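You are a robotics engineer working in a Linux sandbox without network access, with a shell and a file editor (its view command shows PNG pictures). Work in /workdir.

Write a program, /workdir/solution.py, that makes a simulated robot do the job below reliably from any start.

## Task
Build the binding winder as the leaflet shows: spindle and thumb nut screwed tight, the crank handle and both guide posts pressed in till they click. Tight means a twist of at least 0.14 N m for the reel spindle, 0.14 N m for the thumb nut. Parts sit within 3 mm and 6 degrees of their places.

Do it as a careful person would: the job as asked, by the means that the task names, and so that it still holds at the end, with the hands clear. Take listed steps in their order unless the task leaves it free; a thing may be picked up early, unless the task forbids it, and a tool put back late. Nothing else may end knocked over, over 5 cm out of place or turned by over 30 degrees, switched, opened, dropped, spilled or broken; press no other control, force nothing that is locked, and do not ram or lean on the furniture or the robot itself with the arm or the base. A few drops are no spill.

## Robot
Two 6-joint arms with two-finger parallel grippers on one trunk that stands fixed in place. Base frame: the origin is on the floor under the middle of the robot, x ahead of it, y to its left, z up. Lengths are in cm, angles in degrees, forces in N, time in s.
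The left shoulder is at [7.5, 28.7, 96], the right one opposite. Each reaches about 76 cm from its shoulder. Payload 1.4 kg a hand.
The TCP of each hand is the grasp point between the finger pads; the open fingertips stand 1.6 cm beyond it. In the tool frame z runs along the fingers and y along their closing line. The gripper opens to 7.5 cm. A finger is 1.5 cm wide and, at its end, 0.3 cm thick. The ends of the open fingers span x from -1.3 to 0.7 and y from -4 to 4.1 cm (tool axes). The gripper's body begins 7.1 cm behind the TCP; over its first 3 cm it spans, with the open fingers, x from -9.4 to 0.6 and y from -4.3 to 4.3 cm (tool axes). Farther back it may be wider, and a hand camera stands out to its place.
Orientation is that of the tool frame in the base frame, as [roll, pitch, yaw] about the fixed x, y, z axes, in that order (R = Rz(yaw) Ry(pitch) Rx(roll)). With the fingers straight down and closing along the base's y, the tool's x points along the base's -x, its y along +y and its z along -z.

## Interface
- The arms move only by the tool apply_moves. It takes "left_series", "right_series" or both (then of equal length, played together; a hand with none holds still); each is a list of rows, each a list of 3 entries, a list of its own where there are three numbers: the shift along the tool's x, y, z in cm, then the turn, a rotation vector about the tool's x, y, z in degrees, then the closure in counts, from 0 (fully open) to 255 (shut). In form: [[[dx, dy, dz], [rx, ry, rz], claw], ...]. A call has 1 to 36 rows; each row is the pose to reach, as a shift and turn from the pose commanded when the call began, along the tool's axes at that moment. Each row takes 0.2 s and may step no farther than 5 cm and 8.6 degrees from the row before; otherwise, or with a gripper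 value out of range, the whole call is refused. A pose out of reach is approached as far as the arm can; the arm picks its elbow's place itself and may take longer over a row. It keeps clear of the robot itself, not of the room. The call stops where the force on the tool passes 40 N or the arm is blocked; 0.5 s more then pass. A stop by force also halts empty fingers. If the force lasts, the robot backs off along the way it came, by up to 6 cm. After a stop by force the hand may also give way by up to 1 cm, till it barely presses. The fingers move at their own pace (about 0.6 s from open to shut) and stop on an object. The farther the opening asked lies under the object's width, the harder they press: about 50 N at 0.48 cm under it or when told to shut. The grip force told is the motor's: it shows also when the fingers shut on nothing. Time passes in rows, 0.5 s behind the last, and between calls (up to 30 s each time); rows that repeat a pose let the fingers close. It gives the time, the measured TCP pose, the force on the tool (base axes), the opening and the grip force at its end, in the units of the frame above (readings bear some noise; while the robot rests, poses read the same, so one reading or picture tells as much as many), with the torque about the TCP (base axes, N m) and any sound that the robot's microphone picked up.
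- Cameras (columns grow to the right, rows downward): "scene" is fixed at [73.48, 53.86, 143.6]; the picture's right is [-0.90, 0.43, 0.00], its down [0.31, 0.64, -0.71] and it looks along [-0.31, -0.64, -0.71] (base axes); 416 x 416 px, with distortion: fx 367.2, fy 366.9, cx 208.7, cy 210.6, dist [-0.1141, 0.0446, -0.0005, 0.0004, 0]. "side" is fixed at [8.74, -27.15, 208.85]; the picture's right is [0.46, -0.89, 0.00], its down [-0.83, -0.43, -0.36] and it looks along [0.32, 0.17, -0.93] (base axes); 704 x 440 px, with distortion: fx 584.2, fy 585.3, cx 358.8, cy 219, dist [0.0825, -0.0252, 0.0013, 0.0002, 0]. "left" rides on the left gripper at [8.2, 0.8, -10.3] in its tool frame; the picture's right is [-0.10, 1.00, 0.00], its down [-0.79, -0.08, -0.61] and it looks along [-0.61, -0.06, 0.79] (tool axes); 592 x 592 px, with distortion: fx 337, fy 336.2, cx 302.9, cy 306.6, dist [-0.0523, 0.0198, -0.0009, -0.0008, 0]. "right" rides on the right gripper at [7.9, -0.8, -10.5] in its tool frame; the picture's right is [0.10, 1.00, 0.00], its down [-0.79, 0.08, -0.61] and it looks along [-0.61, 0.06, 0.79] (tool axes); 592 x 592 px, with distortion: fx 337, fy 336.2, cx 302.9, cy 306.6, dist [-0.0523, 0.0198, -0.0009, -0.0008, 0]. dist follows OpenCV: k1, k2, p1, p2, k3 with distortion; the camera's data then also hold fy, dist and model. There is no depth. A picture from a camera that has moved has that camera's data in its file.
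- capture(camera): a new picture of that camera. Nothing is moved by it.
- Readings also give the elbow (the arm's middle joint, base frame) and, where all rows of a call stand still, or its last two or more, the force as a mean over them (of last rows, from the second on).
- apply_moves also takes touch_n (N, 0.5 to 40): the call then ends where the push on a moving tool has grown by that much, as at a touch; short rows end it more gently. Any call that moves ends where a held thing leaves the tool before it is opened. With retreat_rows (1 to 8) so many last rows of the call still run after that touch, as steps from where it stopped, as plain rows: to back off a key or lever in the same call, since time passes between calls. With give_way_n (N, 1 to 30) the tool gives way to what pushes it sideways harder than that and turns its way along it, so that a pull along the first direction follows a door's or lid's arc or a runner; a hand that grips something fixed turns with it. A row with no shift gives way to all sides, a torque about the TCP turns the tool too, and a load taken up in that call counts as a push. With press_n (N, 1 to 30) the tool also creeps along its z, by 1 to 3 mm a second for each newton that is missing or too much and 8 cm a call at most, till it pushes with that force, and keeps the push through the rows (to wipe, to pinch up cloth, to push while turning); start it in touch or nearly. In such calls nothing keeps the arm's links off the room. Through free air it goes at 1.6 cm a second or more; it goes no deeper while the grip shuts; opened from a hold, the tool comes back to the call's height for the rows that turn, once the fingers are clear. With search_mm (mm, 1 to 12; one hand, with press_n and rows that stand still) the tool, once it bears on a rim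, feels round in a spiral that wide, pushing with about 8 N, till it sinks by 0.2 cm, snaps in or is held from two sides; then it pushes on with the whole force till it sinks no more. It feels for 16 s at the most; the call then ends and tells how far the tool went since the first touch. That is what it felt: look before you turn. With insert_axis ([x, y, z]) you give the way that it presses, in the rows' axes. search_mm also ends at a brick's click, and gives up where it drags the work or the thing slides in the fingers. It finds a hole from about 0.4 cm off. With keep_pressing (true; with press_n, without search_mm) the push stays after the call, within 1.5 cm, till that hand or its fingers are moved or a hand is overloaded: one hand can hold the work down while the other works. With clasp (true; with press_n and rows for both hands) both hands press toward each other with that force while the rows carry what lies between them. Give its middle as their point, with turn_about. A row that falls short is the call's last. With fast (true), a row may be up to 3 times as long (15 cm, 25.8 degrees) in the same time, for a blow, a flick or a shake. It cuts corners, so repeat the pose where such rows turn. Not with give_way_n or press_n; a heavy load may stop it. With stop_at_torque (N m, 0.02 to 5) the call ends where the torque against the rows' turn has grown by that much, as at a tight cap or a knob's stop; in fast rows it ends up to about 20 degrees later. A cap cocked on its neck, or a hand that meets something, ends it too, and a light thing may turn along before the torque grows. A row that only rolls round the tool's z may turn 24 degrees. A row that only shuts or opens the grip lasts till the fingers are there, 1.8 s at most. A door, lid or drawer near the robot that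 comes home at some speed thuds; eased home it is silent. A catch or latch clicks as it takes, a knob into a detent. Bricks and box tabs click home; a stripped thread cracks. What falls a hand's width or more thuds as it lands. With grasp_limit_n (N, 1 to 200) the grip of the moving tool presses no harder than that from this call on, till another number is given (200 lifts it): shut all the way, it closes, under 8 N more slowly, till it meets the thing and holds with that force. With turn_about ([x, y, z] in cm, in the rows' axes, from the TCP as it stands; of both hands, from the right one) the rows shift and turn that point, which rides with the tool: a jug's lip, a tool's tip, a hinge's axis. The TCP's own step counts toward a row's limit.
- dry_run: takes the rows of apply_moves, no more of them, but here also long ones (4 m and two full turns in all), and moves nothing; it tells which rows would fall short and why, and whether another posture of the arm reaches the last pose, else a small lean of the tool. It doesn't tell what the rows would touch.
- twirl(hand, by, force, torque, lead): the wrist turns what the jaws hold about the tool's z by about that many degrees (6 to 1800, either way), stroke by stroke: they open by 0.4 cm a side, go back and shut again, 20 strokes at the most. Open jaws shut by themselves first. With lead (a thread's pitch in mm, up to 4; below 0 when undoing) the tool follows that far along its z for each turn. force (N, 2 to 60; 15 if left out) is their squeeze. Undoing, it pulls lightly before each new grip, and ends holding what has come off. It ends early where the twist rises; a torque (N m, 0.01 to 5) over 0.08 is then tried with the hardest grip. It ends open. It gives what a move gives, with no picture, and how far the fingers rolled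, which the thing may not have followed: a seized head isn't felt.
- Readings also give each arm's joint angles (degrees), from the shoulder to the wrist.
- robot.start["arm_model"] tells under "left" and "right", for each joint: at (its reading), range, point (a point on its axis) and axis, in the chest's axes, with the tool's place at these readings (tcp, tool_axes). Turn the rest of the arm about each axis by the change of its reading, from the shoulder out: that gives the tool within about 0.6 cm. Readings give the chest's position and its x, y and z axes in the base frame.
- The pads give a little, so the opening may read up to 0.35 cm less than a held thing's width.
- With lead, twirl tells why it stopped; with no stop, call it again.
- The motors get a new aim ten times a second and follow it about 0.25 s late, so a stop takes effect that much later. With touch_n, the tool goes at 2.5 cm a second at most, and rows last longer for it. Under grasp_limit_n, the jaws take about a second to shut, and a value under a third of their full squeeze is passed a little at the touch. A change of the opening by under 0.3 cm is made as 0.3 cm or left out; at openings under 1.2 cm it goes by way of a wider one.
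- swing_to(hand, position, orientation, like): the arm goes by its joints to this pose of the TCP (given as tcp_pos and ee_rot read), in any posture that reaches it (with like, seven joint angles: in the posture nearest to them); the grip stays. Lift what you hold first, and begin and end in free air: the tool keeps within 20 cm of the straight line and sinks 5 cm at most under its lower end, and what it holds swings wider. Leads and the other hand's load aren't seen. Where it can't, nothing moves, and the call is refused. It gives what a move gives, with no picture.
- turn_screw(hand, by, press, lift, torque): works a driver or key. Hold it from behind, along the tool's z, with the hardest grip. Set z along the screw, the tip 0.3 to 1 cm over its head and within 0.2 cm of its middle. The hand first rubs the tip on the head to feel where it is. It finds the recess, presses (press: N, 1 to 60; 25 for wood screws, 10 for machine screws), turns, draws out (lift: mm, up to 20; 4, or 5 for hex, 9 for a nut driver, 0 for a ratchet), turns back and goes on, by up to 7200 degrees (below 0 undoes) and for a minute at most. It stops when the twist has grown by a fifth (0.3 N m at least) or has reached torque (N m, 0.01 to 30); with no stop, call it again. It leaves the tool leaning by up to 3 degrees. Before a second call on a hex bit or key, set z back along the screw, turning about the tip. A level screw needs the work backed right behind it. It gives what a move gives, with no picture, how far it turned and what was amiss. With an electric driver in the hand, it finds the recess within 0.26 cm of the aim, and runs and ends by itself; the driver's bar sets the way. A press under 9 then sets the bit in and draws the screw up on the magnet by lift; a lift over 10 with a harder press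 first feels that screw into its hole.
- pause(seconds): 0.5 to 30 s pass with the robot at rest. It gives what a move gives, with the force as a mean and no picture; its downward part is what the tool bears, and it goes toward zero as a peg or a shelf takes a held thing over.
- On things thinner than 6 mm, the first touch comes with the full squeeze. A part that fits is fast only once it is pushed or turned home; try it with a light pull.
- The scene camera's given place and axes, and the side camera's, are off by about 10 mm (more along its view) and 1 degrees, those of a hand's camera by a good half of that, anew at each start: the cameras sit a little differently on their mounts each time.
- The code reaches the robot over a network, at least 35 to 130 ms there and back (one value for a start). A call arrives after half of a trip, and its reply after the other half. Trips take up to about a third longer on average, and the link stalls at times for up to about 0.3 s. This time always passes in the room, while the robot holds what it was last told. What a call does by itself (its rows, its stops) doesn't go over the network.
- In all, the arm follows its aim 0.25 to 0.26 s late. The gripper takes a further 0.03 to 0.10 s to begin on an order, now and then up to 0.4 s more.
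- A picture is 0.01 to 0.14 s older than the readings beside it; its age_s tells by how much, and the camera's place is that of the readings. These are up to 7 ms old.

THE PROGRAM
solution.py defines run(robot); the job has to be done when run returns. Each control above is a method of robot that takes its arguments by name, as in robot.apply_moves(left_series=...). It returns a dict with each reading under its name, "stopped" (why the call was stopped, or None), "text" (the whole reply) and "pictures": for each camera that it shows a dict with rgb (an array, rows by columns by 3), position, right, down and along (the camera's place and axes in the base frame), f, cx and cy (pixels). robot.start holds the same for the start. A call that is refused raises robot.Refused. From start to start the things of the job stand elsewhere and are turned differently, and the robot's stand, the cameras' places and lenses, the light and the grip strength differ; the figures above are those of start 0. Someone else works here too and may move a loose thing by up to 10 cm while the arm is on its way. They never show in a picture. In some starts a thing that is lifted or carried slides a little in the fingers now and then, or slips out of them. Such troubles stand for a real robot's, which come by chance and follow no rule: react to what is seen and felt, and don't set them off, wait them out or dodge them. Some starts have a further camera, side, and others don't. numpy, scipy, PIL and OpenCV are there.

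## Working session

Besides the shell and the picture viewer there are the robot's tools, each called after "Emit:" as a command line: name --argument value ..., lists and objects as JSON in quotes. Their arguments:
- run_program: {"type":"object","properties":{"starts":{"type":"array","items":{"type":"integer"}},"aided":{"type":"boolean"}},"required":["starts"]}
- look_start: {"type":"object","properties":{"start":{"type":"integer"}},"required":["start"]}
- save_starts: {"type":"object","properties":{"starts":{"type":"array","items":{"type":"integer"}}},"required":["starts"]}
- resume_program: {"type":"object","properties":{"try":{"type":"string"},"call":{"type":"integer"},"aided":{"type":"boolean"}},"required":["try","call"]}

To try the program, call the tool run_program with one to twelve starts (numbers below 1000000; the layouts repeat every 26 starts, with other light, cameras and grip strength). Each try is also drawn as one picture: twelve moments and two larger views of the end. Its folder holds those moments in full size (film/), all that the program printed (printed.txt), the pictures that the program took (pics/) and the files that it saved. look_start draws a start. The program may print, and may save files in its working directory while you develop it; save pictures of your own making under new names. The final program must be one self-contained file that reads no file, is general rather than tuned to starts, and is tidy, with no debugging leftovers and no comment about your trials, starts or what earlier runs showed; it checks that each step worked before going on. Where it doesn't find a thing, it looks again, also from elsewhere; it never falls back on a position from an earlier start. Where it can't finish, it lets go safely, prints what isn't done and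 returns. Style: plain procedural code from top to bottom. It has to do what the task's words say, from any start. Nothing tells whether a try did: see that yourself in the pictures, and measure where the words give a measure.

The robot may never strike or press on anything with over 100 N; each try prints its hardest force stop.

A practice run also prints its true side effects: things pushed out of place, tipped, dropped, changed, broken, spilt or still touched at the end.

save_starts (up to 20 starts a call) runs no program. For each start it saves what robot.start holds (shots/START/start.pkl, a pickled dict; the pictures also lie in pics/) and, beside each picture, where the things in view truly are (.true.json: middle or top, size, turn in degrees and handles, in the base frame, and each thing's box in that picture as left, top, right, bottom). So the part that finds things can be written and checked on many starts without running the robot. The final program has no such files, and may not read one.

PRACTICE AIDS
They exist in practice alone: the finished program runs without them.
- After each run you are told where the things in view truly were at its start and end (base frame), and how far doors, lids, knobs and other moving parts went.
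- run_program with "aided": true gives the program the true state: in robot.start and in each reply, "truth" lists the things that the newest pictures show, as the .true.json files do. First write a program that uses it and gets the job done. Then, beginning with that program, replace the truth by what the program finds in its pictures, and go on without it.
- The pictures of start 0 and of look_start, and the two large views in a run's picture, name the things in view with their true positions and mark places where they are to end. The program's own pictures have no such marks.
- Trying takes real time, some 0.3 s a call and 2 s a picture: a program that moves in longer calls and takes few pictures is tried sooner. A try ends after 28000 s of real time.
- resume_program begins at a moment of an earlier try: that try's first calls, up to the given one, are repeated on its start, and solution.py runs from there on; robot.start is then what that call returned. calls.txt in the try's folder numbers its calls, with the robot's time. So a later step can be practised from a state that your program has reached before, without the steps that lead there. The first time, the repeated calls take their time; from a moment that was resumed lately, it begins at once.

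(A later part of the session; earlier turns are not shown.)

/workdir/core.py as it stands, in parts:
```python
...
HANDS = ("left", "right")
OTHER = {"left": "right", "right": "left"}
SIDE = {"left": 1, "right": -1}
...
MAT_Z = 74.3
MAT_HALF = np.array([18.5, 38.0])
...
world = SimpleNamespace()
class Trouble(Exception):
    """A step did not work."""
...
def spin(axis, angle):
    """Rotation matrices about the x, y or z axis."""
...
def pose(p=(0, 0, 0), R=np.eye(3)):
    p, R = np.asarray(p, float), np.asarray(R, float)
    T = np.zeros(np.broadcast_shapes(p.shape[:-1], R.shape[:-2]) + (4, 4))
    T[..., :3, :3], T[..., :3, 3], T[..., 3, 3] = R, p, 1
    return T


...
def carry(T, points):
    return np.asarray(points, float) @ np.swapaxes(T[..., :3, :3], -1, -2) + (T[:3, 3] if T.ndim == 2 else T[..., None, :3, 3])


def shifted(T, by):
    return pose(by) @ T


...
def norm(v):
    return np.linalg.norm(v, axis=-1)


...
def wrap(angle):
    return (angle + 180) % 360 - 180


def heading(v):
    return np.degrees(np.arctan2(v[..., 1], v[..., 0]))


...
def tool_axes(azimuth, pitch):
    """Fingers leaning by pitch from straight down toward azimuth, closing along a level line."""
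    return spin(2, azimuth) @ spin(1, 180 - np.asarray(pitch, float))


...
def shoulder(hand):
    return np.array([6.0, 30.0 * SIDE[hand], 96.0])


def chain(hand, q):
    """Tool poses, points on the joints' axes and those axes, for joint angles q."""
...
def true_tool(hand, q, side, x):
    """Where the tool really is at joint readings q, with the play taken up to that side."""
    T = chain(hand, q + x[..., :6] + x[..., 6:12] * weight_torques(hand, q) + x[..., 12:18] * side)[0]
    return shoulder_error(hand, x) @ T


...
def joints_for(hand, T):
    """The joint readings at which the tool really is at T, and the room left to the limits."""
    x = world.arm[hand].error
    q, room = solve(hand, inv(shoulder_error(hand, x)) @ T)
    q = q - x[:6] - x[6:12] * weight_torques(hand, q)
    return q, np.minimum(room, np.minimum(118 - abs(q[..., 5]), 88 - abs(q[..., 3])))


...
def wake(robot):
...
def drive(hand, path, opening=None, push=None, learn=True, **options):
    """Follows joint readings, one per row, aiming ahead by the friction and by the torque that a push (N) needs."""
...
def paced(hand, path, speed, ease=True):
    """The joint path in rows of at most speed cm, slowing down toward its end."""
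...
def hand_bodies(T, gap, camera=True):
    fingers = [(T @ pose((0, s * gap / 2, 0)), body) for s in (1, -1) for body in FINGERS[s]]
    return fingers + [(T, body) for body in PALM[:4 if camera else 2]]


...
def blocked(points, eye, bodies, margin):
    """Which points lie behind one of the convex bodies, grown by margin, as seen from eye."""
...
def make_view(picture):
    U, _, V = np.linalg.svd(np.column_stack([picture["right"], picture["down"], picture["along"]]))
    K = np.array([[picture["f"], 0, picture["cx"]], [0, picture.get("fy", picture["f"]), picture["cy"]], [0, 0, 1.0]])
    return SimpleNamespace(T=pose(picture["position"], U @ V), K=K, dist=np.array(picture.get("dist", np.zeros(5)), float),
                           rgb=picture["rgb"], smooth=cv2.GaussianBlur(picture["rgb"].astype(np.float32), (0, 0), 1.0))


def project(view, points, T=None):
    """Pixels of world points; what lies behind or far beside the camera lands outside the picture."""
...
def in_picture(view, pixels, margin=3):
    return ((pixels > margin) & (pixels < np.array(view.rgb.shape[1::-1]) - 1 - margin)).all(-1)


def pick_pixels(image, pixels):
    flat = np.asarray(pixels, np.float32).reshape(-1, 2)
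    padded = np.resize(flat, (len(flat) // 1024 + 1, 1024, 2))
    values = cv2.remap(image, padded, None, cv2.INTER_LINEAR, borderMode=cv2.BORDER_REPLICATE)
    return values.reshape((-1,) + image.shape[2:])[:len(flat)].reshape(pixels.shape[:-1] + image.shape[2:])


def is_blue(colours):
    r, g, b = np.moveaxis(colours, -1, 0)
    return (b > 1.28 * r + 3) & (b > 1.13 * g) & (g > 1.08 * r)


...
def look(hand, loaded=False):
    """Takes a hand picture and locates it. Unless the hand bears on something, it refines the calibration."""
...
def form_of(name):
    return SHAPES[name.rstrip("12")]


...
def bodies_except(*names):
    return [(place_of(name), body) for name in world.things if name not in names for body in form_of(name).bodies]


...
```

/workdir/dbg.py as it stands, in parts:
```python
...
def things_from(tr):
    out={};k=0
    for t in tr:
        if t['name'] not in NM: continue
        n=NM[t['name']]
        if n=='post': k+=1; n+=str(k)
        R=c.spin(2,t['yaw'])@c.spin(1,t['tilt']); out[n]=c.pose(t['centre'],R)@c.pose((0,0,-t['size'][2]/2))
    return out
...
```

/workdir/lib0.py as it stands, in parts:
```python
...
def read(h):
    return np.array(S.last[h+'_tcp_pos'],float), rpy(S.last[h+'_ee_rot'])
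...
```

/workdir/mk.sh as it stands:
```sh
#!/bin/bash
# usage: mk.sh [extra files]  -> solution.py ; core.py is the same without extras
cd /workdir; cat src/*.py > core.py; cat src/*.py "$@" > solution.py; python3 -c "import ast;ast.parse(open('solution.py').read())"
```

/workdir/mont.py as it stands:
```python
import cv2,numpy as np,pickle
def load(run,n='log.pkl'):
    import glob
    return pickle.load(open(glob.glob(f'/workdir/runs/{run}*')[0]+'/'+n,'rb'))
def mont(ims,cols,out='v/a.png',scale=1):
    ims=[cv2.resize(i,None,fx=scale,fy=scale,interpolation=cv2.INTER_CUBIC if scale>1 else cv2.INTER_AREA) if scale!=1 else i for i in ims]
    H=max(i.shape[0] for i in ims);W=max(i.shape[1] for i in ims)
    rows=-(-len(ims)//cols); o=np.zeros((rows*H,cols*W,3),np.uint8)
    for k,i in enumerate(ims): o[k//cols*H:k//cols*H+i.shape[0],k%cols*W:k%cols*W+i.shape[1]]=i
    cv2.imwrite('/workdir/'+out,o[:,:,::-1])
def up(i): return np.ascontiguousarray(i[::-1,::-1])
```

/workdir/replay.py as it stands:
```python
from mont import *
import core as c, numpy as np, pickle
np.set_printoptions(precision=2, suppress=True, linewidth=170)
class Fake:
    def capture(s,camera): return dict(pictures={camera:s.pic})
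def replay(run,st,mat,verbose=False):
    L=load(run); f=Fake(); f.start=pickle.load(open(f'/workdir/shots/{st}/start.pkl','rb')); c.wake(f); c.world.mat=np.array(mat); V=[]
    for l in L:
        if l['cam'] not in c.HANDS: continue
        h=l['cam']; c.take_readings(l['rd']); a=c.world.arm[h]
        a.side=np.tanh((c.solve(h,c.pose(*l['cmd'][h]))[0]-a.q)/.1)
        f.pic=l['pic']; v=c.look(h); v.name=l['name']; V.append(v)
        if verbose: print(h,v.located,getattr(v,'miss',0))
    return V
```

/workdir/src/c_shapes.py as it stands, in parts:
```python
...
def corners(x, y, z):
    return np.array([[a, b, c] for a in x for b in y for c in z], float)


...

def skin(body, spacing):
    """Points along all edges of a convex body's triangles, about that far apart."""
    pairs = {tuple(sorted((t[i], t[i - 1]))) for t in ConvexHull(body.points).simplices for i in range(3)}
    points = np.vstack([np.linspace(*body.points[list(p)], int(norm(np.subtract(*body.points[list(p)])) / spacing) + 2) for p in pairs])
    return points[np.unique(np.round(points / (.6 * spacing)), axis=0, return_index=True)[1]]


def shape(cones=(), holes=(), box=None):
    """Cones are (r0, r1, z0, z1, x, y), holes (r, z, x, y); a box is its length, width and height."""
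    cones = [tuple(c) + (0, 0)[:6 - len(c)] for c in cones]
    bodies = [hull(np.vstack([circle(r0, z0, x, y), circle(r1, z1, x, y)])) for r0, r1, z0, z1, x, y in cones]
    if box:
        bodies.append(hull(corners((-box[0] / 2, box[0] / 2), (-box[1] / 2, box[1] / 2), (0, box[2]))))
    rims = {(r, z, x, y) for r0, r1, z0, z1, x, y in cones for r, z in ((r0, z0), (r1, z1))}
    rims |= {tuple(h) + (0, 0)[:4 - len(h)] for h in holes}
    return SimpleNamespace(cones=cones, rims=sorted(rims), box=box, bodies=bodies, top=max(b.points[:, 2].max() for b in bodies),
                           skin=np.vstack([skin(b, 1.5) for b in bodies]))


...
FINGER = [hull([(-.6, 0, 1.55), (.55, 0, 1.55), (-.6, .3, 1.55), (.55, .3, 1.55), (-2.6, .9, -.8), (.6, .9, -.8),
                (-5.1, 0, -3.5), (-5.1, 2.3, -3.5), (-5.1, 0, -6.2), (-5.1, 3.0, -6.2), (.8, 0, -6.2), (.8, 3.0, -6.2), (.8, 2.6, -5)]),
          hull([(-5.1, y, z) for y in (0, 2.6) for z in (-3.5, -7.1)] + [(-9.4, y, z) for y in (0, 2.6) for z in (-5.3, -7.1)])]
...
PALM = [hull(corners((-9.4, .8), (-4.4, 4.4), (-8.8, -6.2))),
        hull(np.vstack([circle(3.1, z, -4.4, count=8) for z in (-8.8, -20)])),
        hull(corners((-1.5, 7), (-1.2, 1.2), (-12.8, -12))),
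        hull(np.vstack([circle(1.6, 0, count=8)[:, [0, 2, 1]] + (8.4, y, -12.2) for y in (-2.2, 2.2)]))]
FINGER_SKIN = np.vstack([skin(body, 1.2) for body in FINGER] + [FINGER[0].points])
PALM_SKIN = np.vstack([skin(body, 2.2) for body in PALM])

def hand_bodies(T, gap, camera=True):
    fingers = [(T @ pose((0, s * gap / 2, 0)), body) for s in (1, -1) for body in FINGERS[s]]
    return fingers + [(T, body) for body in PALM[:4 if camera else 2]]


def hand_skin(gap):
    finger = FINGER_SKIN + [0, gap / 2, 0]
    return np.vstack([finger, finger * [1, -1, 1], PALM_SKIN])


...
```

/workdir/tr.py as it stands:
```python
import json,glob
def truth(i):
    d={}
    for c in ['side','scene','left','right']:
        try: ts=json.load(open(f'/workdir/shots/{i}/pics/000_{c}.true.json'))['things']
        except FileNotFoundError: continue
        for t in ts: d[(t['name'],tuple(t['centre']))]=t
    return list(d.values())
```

View /workdir/v/a.png

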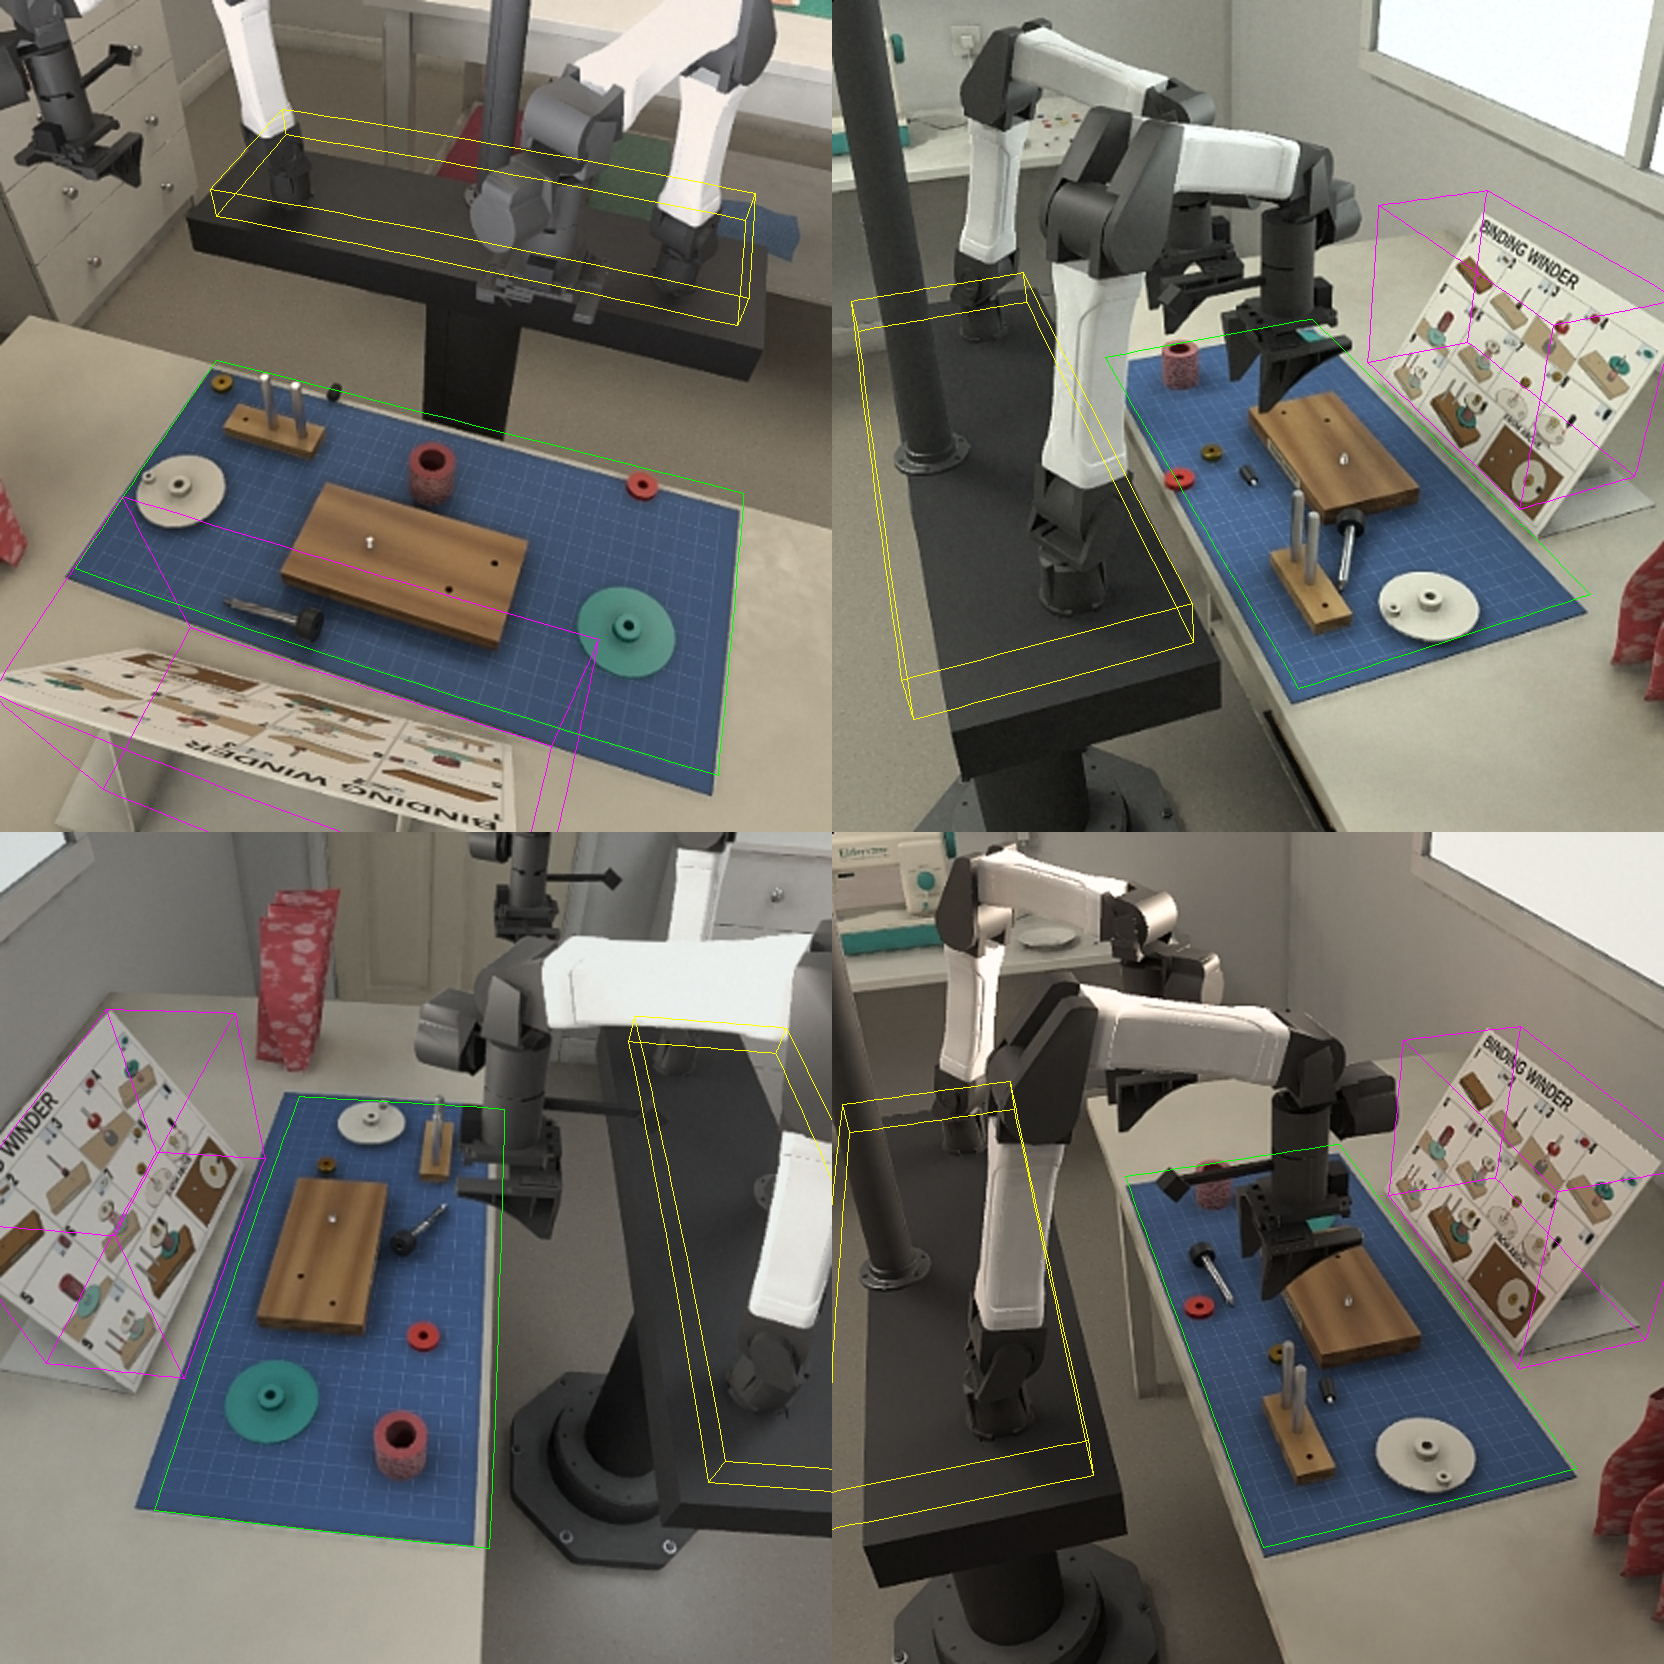

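```bash
cd /workdir && python3 - <<'E'
import re
s=open('src/c_shapes.py').read()
old=s[s.index('def skin(body, spacing):'):s.index('def shape(')]
new='''def skin(body, spacing):
    """Points all over a convex body, about that far apart."""
    points = [body.points]
    for triangle in body.points[ConvexHull(body.points).simplices]:
        n = int(2 * norm(triangle - np.roll(triangle, 1, 0)).max() / spacing) + 1
        points.append(np.array([(i, j, n - i - j) for i in range(n + 1) for j in range(n + 1 - i)]) @ triangle / n)
    points = np.vstack(points)
    return points[np.unique(np.round(points / spacing), axis=0, return_index=True)[1]]


'''
s=s.replace(old,new)
old=s[s.index('FINGER_SKIN = '):s.index('def hand_bodies')]
new='''FINGER_SKIN = np.vstack([skin(FINGER[0], 1.3), skin(FINGER[1], 2)] + [body.points for body in FINGER])
PALM_SKIN = np.vstack([skin(body, 2.2) for body in PALM] + [PALM[3].points])


'''
s=s.replace(old,new)
open('src/c_shapes.py','w').write(s)
E
cat > src/f_space.py <<'E'


# ---------------------------------------------------------------- free space and ways through it

MAP_STEP, MAP_CORNER, MAP_SIZE = .25, np.array([-10.0, -90.0]), np.array([480, 720])
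MARGINS = np.array([0, .25, .5, 1, 1.5, 2.25], np.float32)
AZIMUTHS = np.arange(-180, 180, 10.0)
PARKED = np.array([42, -8, 100, 72, 0, 0.0])


def relief(*without, extra=()):
    """The heights of the table and all on it, grown sideways by each of the margins."""
    x, y = (MAP_CORNER[i] + MAP_STEP * np.indices(MAP_SIZE)[i] for i in (0, 1))
    ahead, aside = x - world.mat[0], y - world.mat[1]
    leaflet = (np.abs(aside) < 27) * np.clip((ahead - MAT_HALF[0] - 1) * 1.5, 0, 28)
    beside_mat = 35 * ((np.abs(aside) > MAT_HALF[1] + 14) & (ahead > -6))
    own_shelf = (x < 18) * 12 + (x < 11) * 20
    heights = (MAT_Z + np.max([leaflet, beside_mat, own_shelf, 0 * x + world.unseen], axis=0)).astype(np.float32)
    held = [arm.held for arm in world.arm.values()]
    for T, body in bodies_except(*without, *held) + list(extra):
        points = carry(T, body.points)
        patch = np.zeros_like(heights)
        cells = cv2.convexHull(np.rint((points[:, :2] - MAP_CORNER) / MAP_STEP * 16).astype(np.int32)[:, ::-1].copy())
        heights = np.maximum(heights, cv2.fillConvexPoly(patch, cells, float(points[:, 2].max()), shift=4))
    discs = [cv2.getStructuringElement(cv2.MORPH_ELLIPSE, (2 * int(m / MAP_STEP) + 1,) * 2) for m in MARGINS]
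    return np.stack([cv2.dilate(heights, disc) for disc in discs], -1)


def clearance(ground, points):
    cells = np.clip(np.rint((points[..., :2] - MAP_CORNER) / MAP_STEP).astype(int), 0, MAP_SIZE - 1)
    return np.minimum(MARGINS, points[..., 2:].astype(np.float32) - ground[cells[..., 0], cells[..., 1]]).max(-1)


def link_skin(hand, q):
    joints = chain(hand, q)[1][..., 2:5, :]
    middles = np.array([[1, 0, 0], [.75, .25, 0], [.5, .5, 0], [.25, .75, 0], [0, 1, 0], [0, .5, .5], [0, 0, 1]]) @ joints
    return (middles[..., None, :] + 4.5 * np.vstack([np.eye(3), -np.eye(3)])).reshape(joints.shape[:-2] + (-1, 3))


def arm_skin(hand, q, gap=None):
    """Points on the arm, the hand and what it holds."""
    arm = world.arm[hand]
    points = hand_skin(arm.gap if gap is None else gap)
    if arm.held:
        points = np.vstack([points, carry(arm.grip, form_of(arm.held).skin)])
    return np.concatenate([carry(true_tool(hand, q, 0, arm.error), points), link_skin(hand, q)], -2)


def apart(hand, points):
    """How near these points of an arm come to the other arm."""
    other = arm_skin(OTHER[hand], world.arm[OTHER[hand]].q)
    return cKDTree(other).query(points, distance_upper_bound=8)[0].min(-1)


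def joint_line(*corners):
    return np.vstack([np.linspace(a, b, int(np.abs(b - a).max() / 2) + 2)[k > 0:] for k, (a, b) in enumerate(zip(corners, corners[1:]))])


def route(hand, goal):
    """A joint path to goal that keeps clear of everything, over it where needed; None if there is none."""
    start, ground = world.arm[hand].q, relief()
    near = min(1.4, clearance(ground, arm_skin(hand, np.array([start, goal]))).min() - .3)
    ways = [(start, goal)]
    for lift in (5, 10, 16, 24, 34):
        a, b = (np.array([q[0], max(q[1] - lift, min(q[1], -25)), *q[2:]]) for q in (start, goal))
        ways.append((start, a, b, goal))
        tucked = [np.r_[q[0], PARKED[1:4], q[4:]] for q in (start, goal)]
        ways += [(start, a, *tucked, b, goal)] * (lift > 12)
    for way in ways:
        path = joint_line(*way)
        points = arm_skin(hand, path)
        moved = np.minimum(norm(points - points[0]), norm(points - points[-1]))
        if (clearance(ground, points) >= np.where(moved < 3, near, 1.4)).all() and apart(hand, points[1:]).min() > 3:
            return path
    return None


def travel(hand, goal):
    """Takes the arm through free air to these joint readings."""
    path = route(hand, goal)
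    if path is None and not is_parked(OTHER[hand]) and world.arm[OTHER[hand]].held is None:
        park(OTHER[hand])
        path = route(hand, goal)
    if path is None:
        raise Trouble("no free way for the " + hand + " arm")
    if not drive(hand, paced(hand, path, 2.6 if world.arm[hand].held else 3.8)):
        raise Trouble("the " + hand + " arm was stopped on its way")


def parking(hand):
    return PARKED * [SIDE[hand], 1, 1, 1, 1, 1]


def is_parked(hand):
    return np.abs(world.arm[hand].q - parking(hand)).max() < 4


def park(hand):
    if not is_parked(hand):
        travel(hand, parking(hand))


def strain(q, room):
    """How awkward a posture is."""
    return np.where(room > .3, 3 * np.exp(-room / 5) + (q[..., 4] / 60) ** 2 + (q[..., 5] / 110) ** 2, np.inf)


def viewpoints(hand, point, distance, azimuth, pitch, aside=18):
    """Joint readings from which the hand's camera sees a point, the best first, with their costs."""
    D, A, P = (a.ravel() for a in np.meshgrid(distance * np.array([1, 1.2, 1.5, 1.9]), AZIMUTHS, np.arange(-30, 61, 10.0)))
    R = tool_axes(A, P)
    sight = R @ spin(1, -aside)[:, 2]
    T = pose(point - D[:, None] * sight - R @ world.arm[hand].mount[:3, 3], R)
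    q, room = joints_for(hand, T)
    cost = strain(q, room - 2) + (wrap(A - azimuth) / 30) ** 2 + ((P - pitch) / 20) ** 2 + 4 * (D / distance - 1)
    k = np.argsort(cost)[:min(150, np.isfinite(cost).sum())]
    points = arm_skin(hand, q[k], 7.5)
    k = k[(clearance(relief(), points).min(-1) > 1.6) & (apart(hand, points) > 4.5)] if len(k) else k
    return [(cost[i], q[i], point - D[i] * sight[i]) for i in k]
E
cat > src/g_survey.py <<'E'


# ---------------------------------------------------------------- finding the things

def find_mat(views):
    """The middle of the blue mat, from pictures of any cameras."""
    x, y = np.meshgrid(np.arange(15, 100, .5), np.arange(-70, 70, .5), indexing="ij")
    votes = np.zeros(x.shape, np.float32)
    for view in views:
        pixels = project(view, np.stack([x, y, 0 * x + MAT_Z], -1))
        colours = pick_pixels(view.smooth, pixels)
        pale = (colours.min(-1) > .75 * colours.max(-1)) & (colours.min(-1) > 90)
        votes += in_picture(view, pixels) * (is_blue(colours) - .5 * pale - .05)
    score = cv2.boxFilter(votes, -1, tuple(int(n) for n in 4 * MAT_HALF[::-1] + 1), normalize=False, borderType=cv2.BORDER_CONSTANT)
    if score.max() < 800:
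        raise Trouble("the mat is not in view")
    best = np.unravel_index(score.argmax(), score.shape)
    return np.array([x[best], y[best]])


def survey(hand):
    """Looks over this hand's side of the mat from many postures."""
    views = []
    for ahead, aside, turn, pitch, distance in ((-9, 27, -25, 5, 30), (7, 29, 25, 25, 30), (9, 14, -35, 30, 28), (-11, 12, 40, -10, 27),
                                                (-2, 22, 0, 45, 34), (10, 2, 30, 35, 30), (-10, -2, -40, 10, 27), (3, -8, 0, 25, 32),
                                                (-13, 20, -70, 15, 27), (0, 8, 65, 15, 27)):
        point = np.array([world.mat[0] + ahead, world.mat[1] + SIDE[hand] * aside, MAT_Z])
        found = viewpoints(hand, point, distance, heading(point - shoulder(hand)) + SIDE[hand] * turn, pitch)
        if found:
            travel(hand, found[0][1])
            views.append(look(hand))
    return views
E
cat > x_survey.py <<'E'


import pickle, time
def dump(name='log.pkl', **kw):
    for v in kw.get('views', []):
        v.smooth = None
    pickle.dump(dict(arm=world.arm, mat=world.mat, **kw), open(name, 'wb'))


def run(robot):
    wake(robot)
    world.things, world.unseen = {}, 12.2
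    start = [make_view(p) for c, p in robot.start["pictures"].items() if c not in HANDS]
    world.mat = find_mat(start)
    views = []
    for hand in HANDS:
        park(hand)
    for hand in HANDS:
        views += survey(hand)
        park(hand)
    print(world.mat, ''.join('01'[int(v.located)] for v in views), world.reply['clock'])
    dump(views=views)
E
./mk.sh x_survey.py && cat > t2.py <<'E'
from dbg import *
import time
print(len(c.hand_skin(3)), c.chain('left',c.parking('left'))[0])
for i in range(26):
    s=pickle.load(open(f'/workdir/shots/{i}/start.pkl','rb'))
    b=[x for x in truth(i) if 'block' in x['name']][0]['centre']; m=np.array(b[:2])+[10,23.5]
    print(i,c.find_mat([c.make_view(s['pictures']['scene'])])-m, c.find_mat([c.make_view(s['pictures'][k]) for k in('scene','side')])-m, c.find_mat([c.make_view(p) for p in s['pictures'].values()])-m, s['left_tcp_pos'],s['right_tcp_pos'])
E
python3 t2.py
```

```text
402 [[ -0.71  -0.67   0.2   24.89]
 [ -0.64   0.74   0.18  47.01]
 [ -0.28   0.    -0.96 102.97]
 [  0.     0.     0.     1.  ]]
0 [-0.2  1. ] [-0.2  0.5] [-0.7  0.5] [26.08, 7.63, 99.79] [22.46, -50.13, 96.65]
1 [-0.7 -4. ] [-0.2 -1.5] [-0.7 -1. ] [29.97, 14.14, 101.88] [25.4, -46.97, 99.83]
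2 [ 0.3 -1. ] [0.3 0. ] [-0.2  0. ] [25.06, 10.96, 101.68] [36.68, -20.82, 96.83]
3 [ 1.8 -1. ] [0.8 0. ] [-0.7  0. ] [30.08, 14.96, 96.81] [27.33, -45.37, 100.06]
4 [-1.2 -1.5] [-0.7 -1. ] [-0.7 -0.5] [26.39, 6.4, 96.93] [29.9, -15.04, 96.8]
5 [-4.7  3. ] [-2.7  2.5] [0.3 1.5] [26.32, 6.49, 96.99] [32.0, -23.42, 96.74]
6 [-0.7 -1.5] [-0.7  0.5] [-0.7  0.5] [28.41, 43.04, 96.49] [27.5, -18.81, 101.03]
7 [ 2.3 -0.5] [ 2.3 -0.5] [ 1.3 -0.5] [29.81, 15.2, 96.81] [27.26, -44.31, 96.52]
8 [-0.7 -2. ] [-1.2 -2. ] [-1.2 -1.5] [28.84, 41.91, 99.7] [31.67, -23.58, 100.48]
9 [-0.7  0.5] [-0.2  0.5] [-0.2  1. ] [29.78, 14.61, 99.7] [27.79, -44.37, 96.55]
10 [1.3 0.5] [1.3 0.5] [0.8 0.5] [26.4, 7.36, 96.88] [22.93, -50.16, 96.56]
11 [-0.7 -1. ] [ 0.3 -0.5] [-0.2 -0.5] [26.21, 6.77, 100.53] [34.74, -26.51, 96.8]
12 [-0.2  0.5] [-0.2  0.5] [-0.2  0.5] [26.86, 4.9, 96.89] [35.64, -25.74, 96.8]
13 [-1.2 -0.5] [-0.2  0. ] [-0.7  0. ] [30.06, 14.44, 96.78] [30.93, -11.86, 96.94]
14 [-1.2 -2.5] [-0.7 -1. ] [-0.2 -1. ] [26.94, 4.83, 96.95] [33.05, -21.5, 96.81]
15 [-1.2 -0.5] [-0.7 -0.5] [-0.7 -0.5] [25.96, 46.48, 96.55] [30.88, -12.14, 96.86]
16 [ 0.3 -1.5] [0.3 2. ] [0.3 1.5] [31.05, 11.88, 96.84] [25.99, -47.15, 100.65]
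17 [0.3 1. ] [-0.2  1. ] [0.3 1. ] [26.92, 5.01, 96.9] [32.64, -22.12, 99.52]
18 [ 1.8 -3.5] [ 0.3 -0.5] [ 0.3 -1. ] [24.65, 48.07, 96.67] [27.51, -44.32, 96.63]
19 [-1.2  2. ] [0.3 1.5] [-0.2  1. ] [27.32, 0.64, 97.01] [29.35, -26.77, 98.86]
20 [-2.2 -0.5] [-1.2 -0.5] [-1.2  0. ] [26.84, 5.62, 100.34] [34.86, -18.88, 96.83]
21 [-1.2 -1. ] [-0.2 -0.5] [-0.2 -0.5] [26.67, 6.01, 96.95] [30.48, -25.28, 96.67]
22 [ 0.8 -2. ] [0.3 0.5] [-0.2  0.5] [26.41, 6.07, 96.96] [28.77, -27.06, 96.73]
23 [-1.7 -1.5] [ 0.8 -1. ] [-0.2 -1. ] [31.97, 9.04, 96.88] [30.28, -13.55, 96.83]
24 [-0.2  0. ] [0.3 0. ] [0.8 0. ] [28.75, 17.34, 99.84] [28.34, -42.66, 96.33]
25 [-0.2  1.5] [0.3 1. ] [-0.2  0. ] [31.05, 12.62, 96.81] [25.74, -47.22, 99.92]
```

```bash
cd /workdir && sed -i 's/for c, p in robot.start\["pictures"\].items() if c not in HANDS\]/for p in robot.start["pictures"].values()]/' x_survey.py && ./mk.sh x_survey.py
```

```text
(no output)
```

Emit:
run_program --starts '[0,9]'

```text
start 0: the program ran to its end; ended at 121 s after 44 calls; force stops 0; side effects: none; picture: runs/009_start0/film.png
truly, at the start (base frame, cm): spacer ring middle [41.7, 9.8, 74.7], turned 157.0 degrees; teal reel flange middle [59.2, 19.8, 75.1], turned 157.0 degrees; pink binding roll middle [38.8, -3.5, 77.2], turned -11.0 degrees; cream reel flange middle [56.2, -33.5, 75.5], turned -90.0 degrees; reel spindle middle [68.9, -13.8, 75.5], turned 94.0 degrees; thumb nut middle [48.7, -21.5, 75.0], turned -66.0 degrees; crank handle middle [58.6, -24.5, 75.1], turned -58.0 degrees; guide post middle [43.2, -22.3, 80.3], turned -90.0 degrees; guide post middle [43.2, -26.5, 80.3], turned -90.0 degrees; post block middle [43.2, -26.5, 75.2], turned -90.0 degrees; blue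 class mat middle [53.2, -3.0, 74.1], turned -90.0 degrees; winder base middle [56.7, -3.0, 76.3], turned -90.0 degrees
truly, at the end (base frame, cm): spacer ring middle [41.7, 9.8, 74.7], turned 157.0 degrees; teal reel flange middle [59.2, 19.8, 75.1], turned 157.0 degrees; pink binding roll middle [38.8, -3.5, 77.2], turned -11.0 degrees; cream reel flange middle [56.2, -33.5, 75.5], turned -90.0 degrees; reel spindle middle [68.9, -13.8, 75.5], turned 94.0 degrees; thumb nut middle [48.7, -21.5, 75.0], turned -66.0 degrees; crank handle middle [58.6, -24.5, 75.1], turned -58.0 degrees; guide post middle [43.2, -22.3, 80.3], turned -90.0 degrees; guide post middle [43.2, -26.5, 80.3], turned -90.0 degrees; post block middle [43.2, -26.5, 75.2], turned -90.0 degrees
[52.5 -2.5] 11111111111111111111 120.6

start 9: the program ran to its end; ended at 108 s after 44 calls; force stops 0; side effects: none; picture: runs/009_start9/film.png
truly, at the start (base frame, cm): spacer ring middle [49.2, 17.5, 74.7], turned -103.0 degrees; teal reel flange middle [72.8, 35.2, 75.1], turned -74.0 degrees; pink binding roll middle [49.2, 33.0, 77.2], turned 117.0 degrees; cream reel flange middle [67.1, -22.1, 75.5], turned -156.0 degrees; reel spindle middle [49.2, 10.4, 75.5], turned 166.0 degrees; thumb nut middle [47.1, -12.7, 75.0], turned -160.0 degrees; crank handle middle [47.1, -20.7, 75.2], turned 21.0 degrees; guide post middle [53.2, -12.3, 80.3], turned -90.0 degrees; guide post middle [53.2, -16.5, 80.3], turned -90.0 degrees; blue class mat middle [63.2, 7.0, 74.1], turned -90.0 degrees; post block middle [53.2, -16.5, 75.2], turned -90.0 degrees; winder base middle [66.7, 7.0, 76.3], turned -90.0 degrees
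truly, at the end (base frame, cm): spacer ring middle [49.2, 17.5, 74.7], turned -103.0 degrees; teal reel flange middle [72.8, 35.2, 75.1], turned -74.0 degrees; pink binding roll middle [49.2, 33.0, 77.2], turned 117.0 degrees; cream reel flange middle [67.1, -22.1, 75.5], turned -156.0 degrees; reel spindle middle [49.2, 10.4, 75.5], turned 166.0 degrees; thumb nut middle [47.1, -12.7, 75.0], turned -160.0 degrees; crank handle middle [47.1, -20.7, 75.2], turned 21.0 degrees; guide post middle [53.2, -12.3, 80.3], turned -90.0 degrees; guide post middle [53.2, -16.5, 80.3], turned -90.0 degrees
[63.  8.] 11111111111111111111 108.2
```

```bash
cd /workdir && python3 - <<'E'
from mont import *
import numpy as np
np.set_printoptions(precision=2, suppress=True, linewidth=170)
L=load('009_start0')
mont([up(v.rgb) for v in L['views']],5,scale=.6)
for v in L['views']: print(v.hand,v.miss, v.T[:3,3])
for h,a in L['arm'].items(): print(a.error); print(a.drag)
E
```

```text
left [ 0. -0.  0. -0. -0.  0.] [ 30.81  31.91 101.91]
left [-0.01 -0.01  0.03  0.    0.01 -0.01] [41.74 20.66 98.19]
left [ 0.03 -0.04 -0.01 -0.   -0.    0.02] [45.36 30.54 97.07]
left [ 0.01  0.    0.    0.01  0.02 -0.  ] [ 33.81   8.55 100.98]
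left [ 0.03 -0.02  0.01  0.01 -0.    0.02] [21.82 24.59 93.51]
left [-0.03 -0.02  0.04  0.02  0.    0.  ] [32.46  5.33 94.33]
left [ 0.03  0.03 -0.02  0.01  0.01  0.04] [ 39.22  14.81 100.77]
left [-0.04 -0.05 -0.01  0.01  0.   -0.  ] [37.61  5.07 96.73]
left [ 0.04  0.02 -0.02 -0.03  0.01 -0.06] [ 39.38  25.17 100.81]
left [ 0.01  0.04 -0.01 -0.01  0.   -0.01] [ 33.12   2.52 100.88]
right [ 0.01  0.    0.    0.   -0.   -0.  ] [ 29.41 -34.03 101.15]
right [-0.03  0.    0.01 -0.    0.01 -0.  ] [ 42.2  -25.53  98.05]
right [ 0.03 -0.02  0.02 -0.02  0.01 -0.04] [ 42.02 -32.75  96.53]
right [-0.06  0.02 -0.05  0.01  0.02 -0.  ] [ 31.45 -12.65 105.26]
right [ 0.11 -0.03  0.05  0.02 -0.01 -0.01] [ 25.27 -28.54  97.19]
right [ 0.01  0.01 -0.01  0.02  0.    0.01] [35.52 -4.51 98.35]
right [-0.05  0.1   0.1  -0.    0.02  0.01] [ 36.92 -15.15 103.1 ]
right [ 0.03 -0.02  0.01 -0.03  0.04 -0.02] [36.65 -9.63 95.69]
right [ 0.04 -0.05  0.03 -0.01  0.03 -0.04] [ 36.43 -37.48 102.89]
right [-0.03  0.04 -0.01 -0.01  0.    0.02] [ 35.19  -0.29 100.05]
[-0.    0.11 -0.17 -3.18  0.62 -0.33  0.    0.05 -0.    0.43  0.57  0.03 -0.16 -0.05 -0.02 -0.03 -0.09 -0.08 -0.08 -0.85 -0.05 -2.18  0.44 -0.06  0.21  0.27 -0.1  -0.62
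  0.21 -0.83]
[[2.17 1.04 0.66 0.92 1.94 2.19]
 [2.15 1.24 0.93 1.47 2.12 2.16]]
[-0.    0.48  0.13  2.19  2.49 -0.89  0.    0.05  0.03  0.38  0.59  0.03 -0.18 -0.08 -0.03 -0.03 -0.1  -0.08 -0.06 -1.26 -0.66  0.32  0.39 -0.29 -0.33 -1.21 -0.15  0.27
  0.26 -0.16]
[[2.2  1.   0.78 0.63 2.16 2.18]
 [2.12 1.26 0.96 1.23 1.79 2.18]]
```

View /workdir/v/a.png

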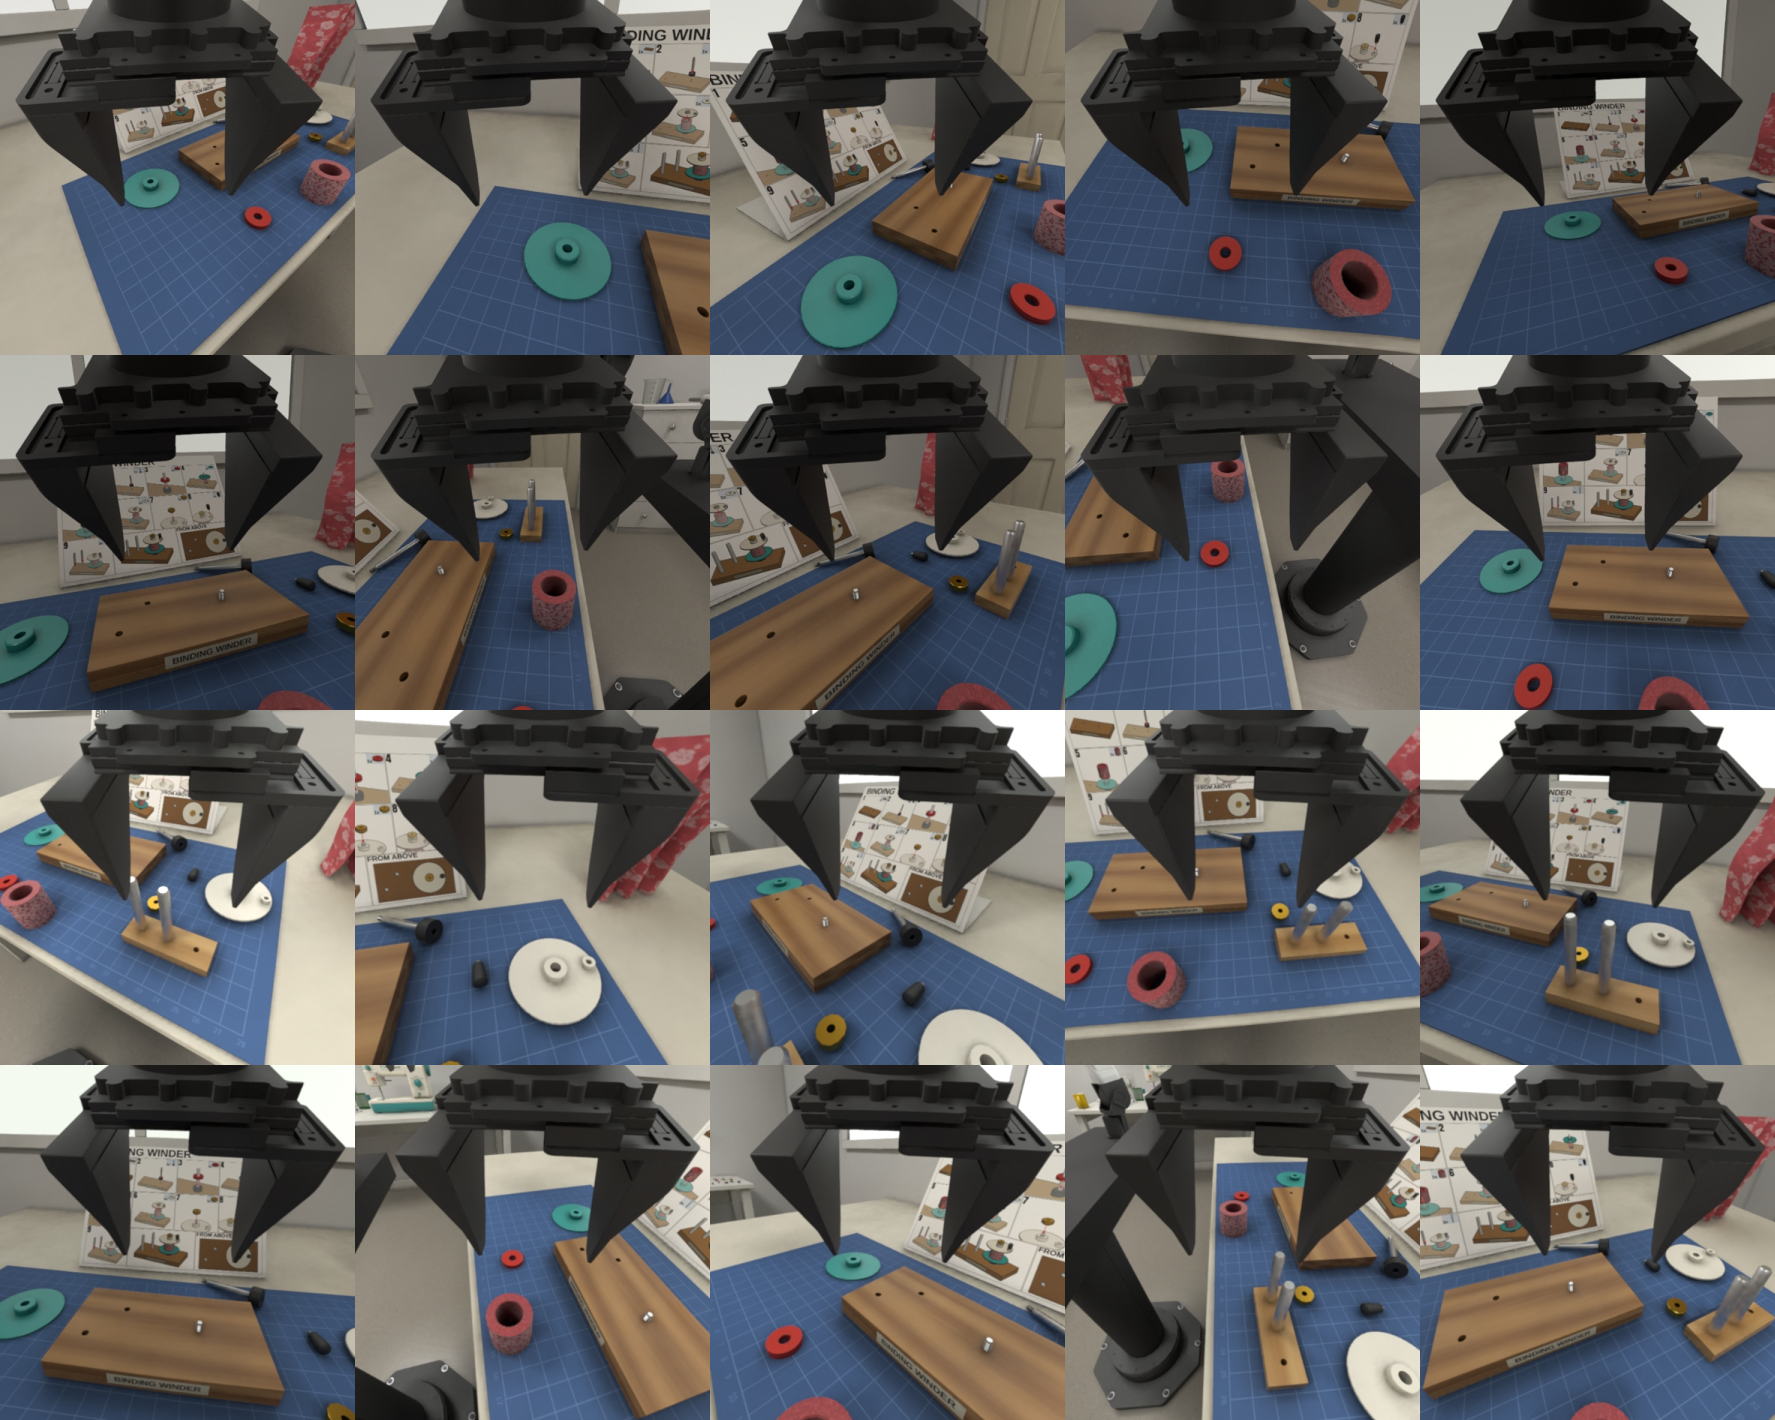

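```bash
cd /workdir && cat > sv.py <<'E'
from dbg import *
import glob,re,os
def get(run):
    d=glob.glob(f'/workdir/runs/{run}*')[0]; st=int(d.split('start')[-1]); L=pickle.load(open(d+'/log.pkl','rb'))
    c.world.arm=L['arm']; c.world.mat=L['mat']; c.world.unseen=0
    for v in L['views']: v.smooth=cv2.GaussianBlur(v.rgb.astype(np.float32),(0,0),1.0)
    t=truth(st%26); b=[x for x in t if 'block' in x['name']][0]['centre']; m=np.array(b[:2])+[10,23.5]
    th={k:c.shifted(T,[*(L['mat']-m),0]) for k,T in things_from(t).items()}
    th['base']=c.pose([*(L['mat']+[3.5,0]),74.3],c.spin(2,-90))
    return L,th
E
cat > t2.py <<'E'
from sv import *
P={'base':[(8,4,2.7),(0,-4,2.7),(-3,0,2.7)],'block':[(2,1.5,1.8),(6,0,1.8)],'spacer':[(1.4,0,.9),(-1.4,0,.9)],'teal':[(4,0,.35),(-4,0,.35)],'cream':[(0,4,1.15),(0,-4,1.15)],'roll':[(2.2,0,5.8),(-2.2,0,5.8),(0,0,3)],'nut':[(.9,0,1.5),(-.9,0,1.5),(0,0,.8)],'crank':[(0,0,1.85)],'post1':[(0,0,5),(0,0,8)]}
for run in('009_start0','009_start9'):
    L,th=get(run); c.world.things=th
    for n,pts in list(P.items())+[('table',None)]:
        o=[]
        for v in L['views']:
            s=v.smooth[::4,::4].reshape(-1,3); mat=np.median(s[c.is_blue(s)],0)
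            X=c.carry(th[n],pts) if pts else np.array([[L['mat'][0],L['mat'][1]+y,74] for y in(-41,41)]); px=c.project(v,X)
            k=c.in_picture(v,px)&~c.blocked(X,v.T[:3,3],c.hand_bodies(*v.hands[v.hand],False)+c.bodies_except(n),.2)
            o+=list(c.pick_pixels(v.smooth,px)[k]/mat*[60,85,130])
        o=np.array(o); print(n,len(o),np.median(o,0).round(),'g/r',np.percentile(o[:,1]/o[:,0],[10,50,90]),'b/r',np.percentile(o[:,2]/o[:,0],[10,50,90]),'max',np.percentile(o.max(1),[10,90]).round())
    print([np.median(s[c.is_blue(s)],0).round().tolist() for s in [v.smooth[::4,::4].reshape(-1,3) for v in L['views'][::5]]])
E
python3 t2.py
```

```text
base 41 [131. 109.  85.] g/r [0.8  0.83 0.85] b/r [0.6  0.65 0.69] max [124. 137.]
block 9 [141. 121.  91.] g/r [0.83 0.84 0.87] b/r [0.61 0.64 0.69] max [135. 149.]
spacer 21 [157.  57.  55.] g/r [0.35 0.37 0.39] b/r [0.34 0.35 0.41] max [151. 163.]
teal 22 [ 68. 139. 144.] g/r [1.78 2.02 2.33] b/r [1.89 2.08 2.43] max [139. 159.]
cream 14 [197. 205. 208.] g/r [1.02 1.04 1.04] b/r [1.02 1.05 1.07] max [188. 213.]
roll 30 [140.  76.  86.] g/r [0.53 0.65 0.76] b/r [0.59 0.73 0.89] max [ 74. 151.]
nut 30 [106.  80.  34.] g/r [0.73 0.82 0.86] b/r [0.19 0.31 0.38] max [ 78. 182.]
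crank 10 [50. 54. 59.] g/r [1.08 1.09 1.09] b/r [1.17 1.19 1.21] max [45. 62.]
post1 18 [ 87.  91. 103.] g/r [1.01 1.04 1.08] b/r [1.09 1.15 1.3 ] max [ 96. 116.]
table 16 [163. 167. 166.] g/r [1.01 1.02 1.04] b/r [0.98 1.01 1.04] max [154. 177.]
[[65.0, 86.0, 120.0], [41.0, 54.0, 74.0], [82.0, 108.0, 147.0], [55.0, 73.0, 99.0]]
base 45 [136. 114.  92.] g/r [0.81 0.83 0.86] b/r [0.63 0.67 0.72] max [129. 144.]
block 13 [140. 118.  89.] g/r [0.82 0.85 0.87] b/r [0.59 0.64 0.7 ] max [135. 146.]
spacer 23 [160.  58.  58.] g/r [0.33 0.37 0.42] b/r [0.32 0.36 0.44] max [147. 172.]
teal 23 [ 76. 144. 151.] g/r [1.74 1.89 2.2 ] b/r [1.82 1.95 2.35] max [136. 161.]
cream 20 [191. 197. 201.] g/r [1.03 1.03 1.04] b/r [1.04 1.05 1.07] max [178. 208.]
roll 26 [135.  79.  88.] g/r [0.55 0.72 0.78] b/r [0.62 0.8  0.89] max [ 85. 147.]
nut 18 [106.  85.  27.] g/r [0.79 0.81 0.83] b/r [0.22 0.26 0.3 ] max [ 81. 167.]
crank 5 [43. 46. 51.] g/r [1.07 1.08 1.09] b/r [1.17 1.2  1.21] max [44. 62.]
post1 18 [82. 85. 93.] g/r [1.01 1.04 1.07] b/r [1.1  1.14 1.26] max [ 86. 113.]
table 15 [163. 167. 165.] g/r [1.02 1.03 1.04] b/r [1.   1.02 1.03] max [164. 186.]
[[73.0, 96.0, 130.0], [51.0, 67.0, 90.0], [62.0, 86.0, 125.0], [47.0, 64.0, 92.0]]
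```

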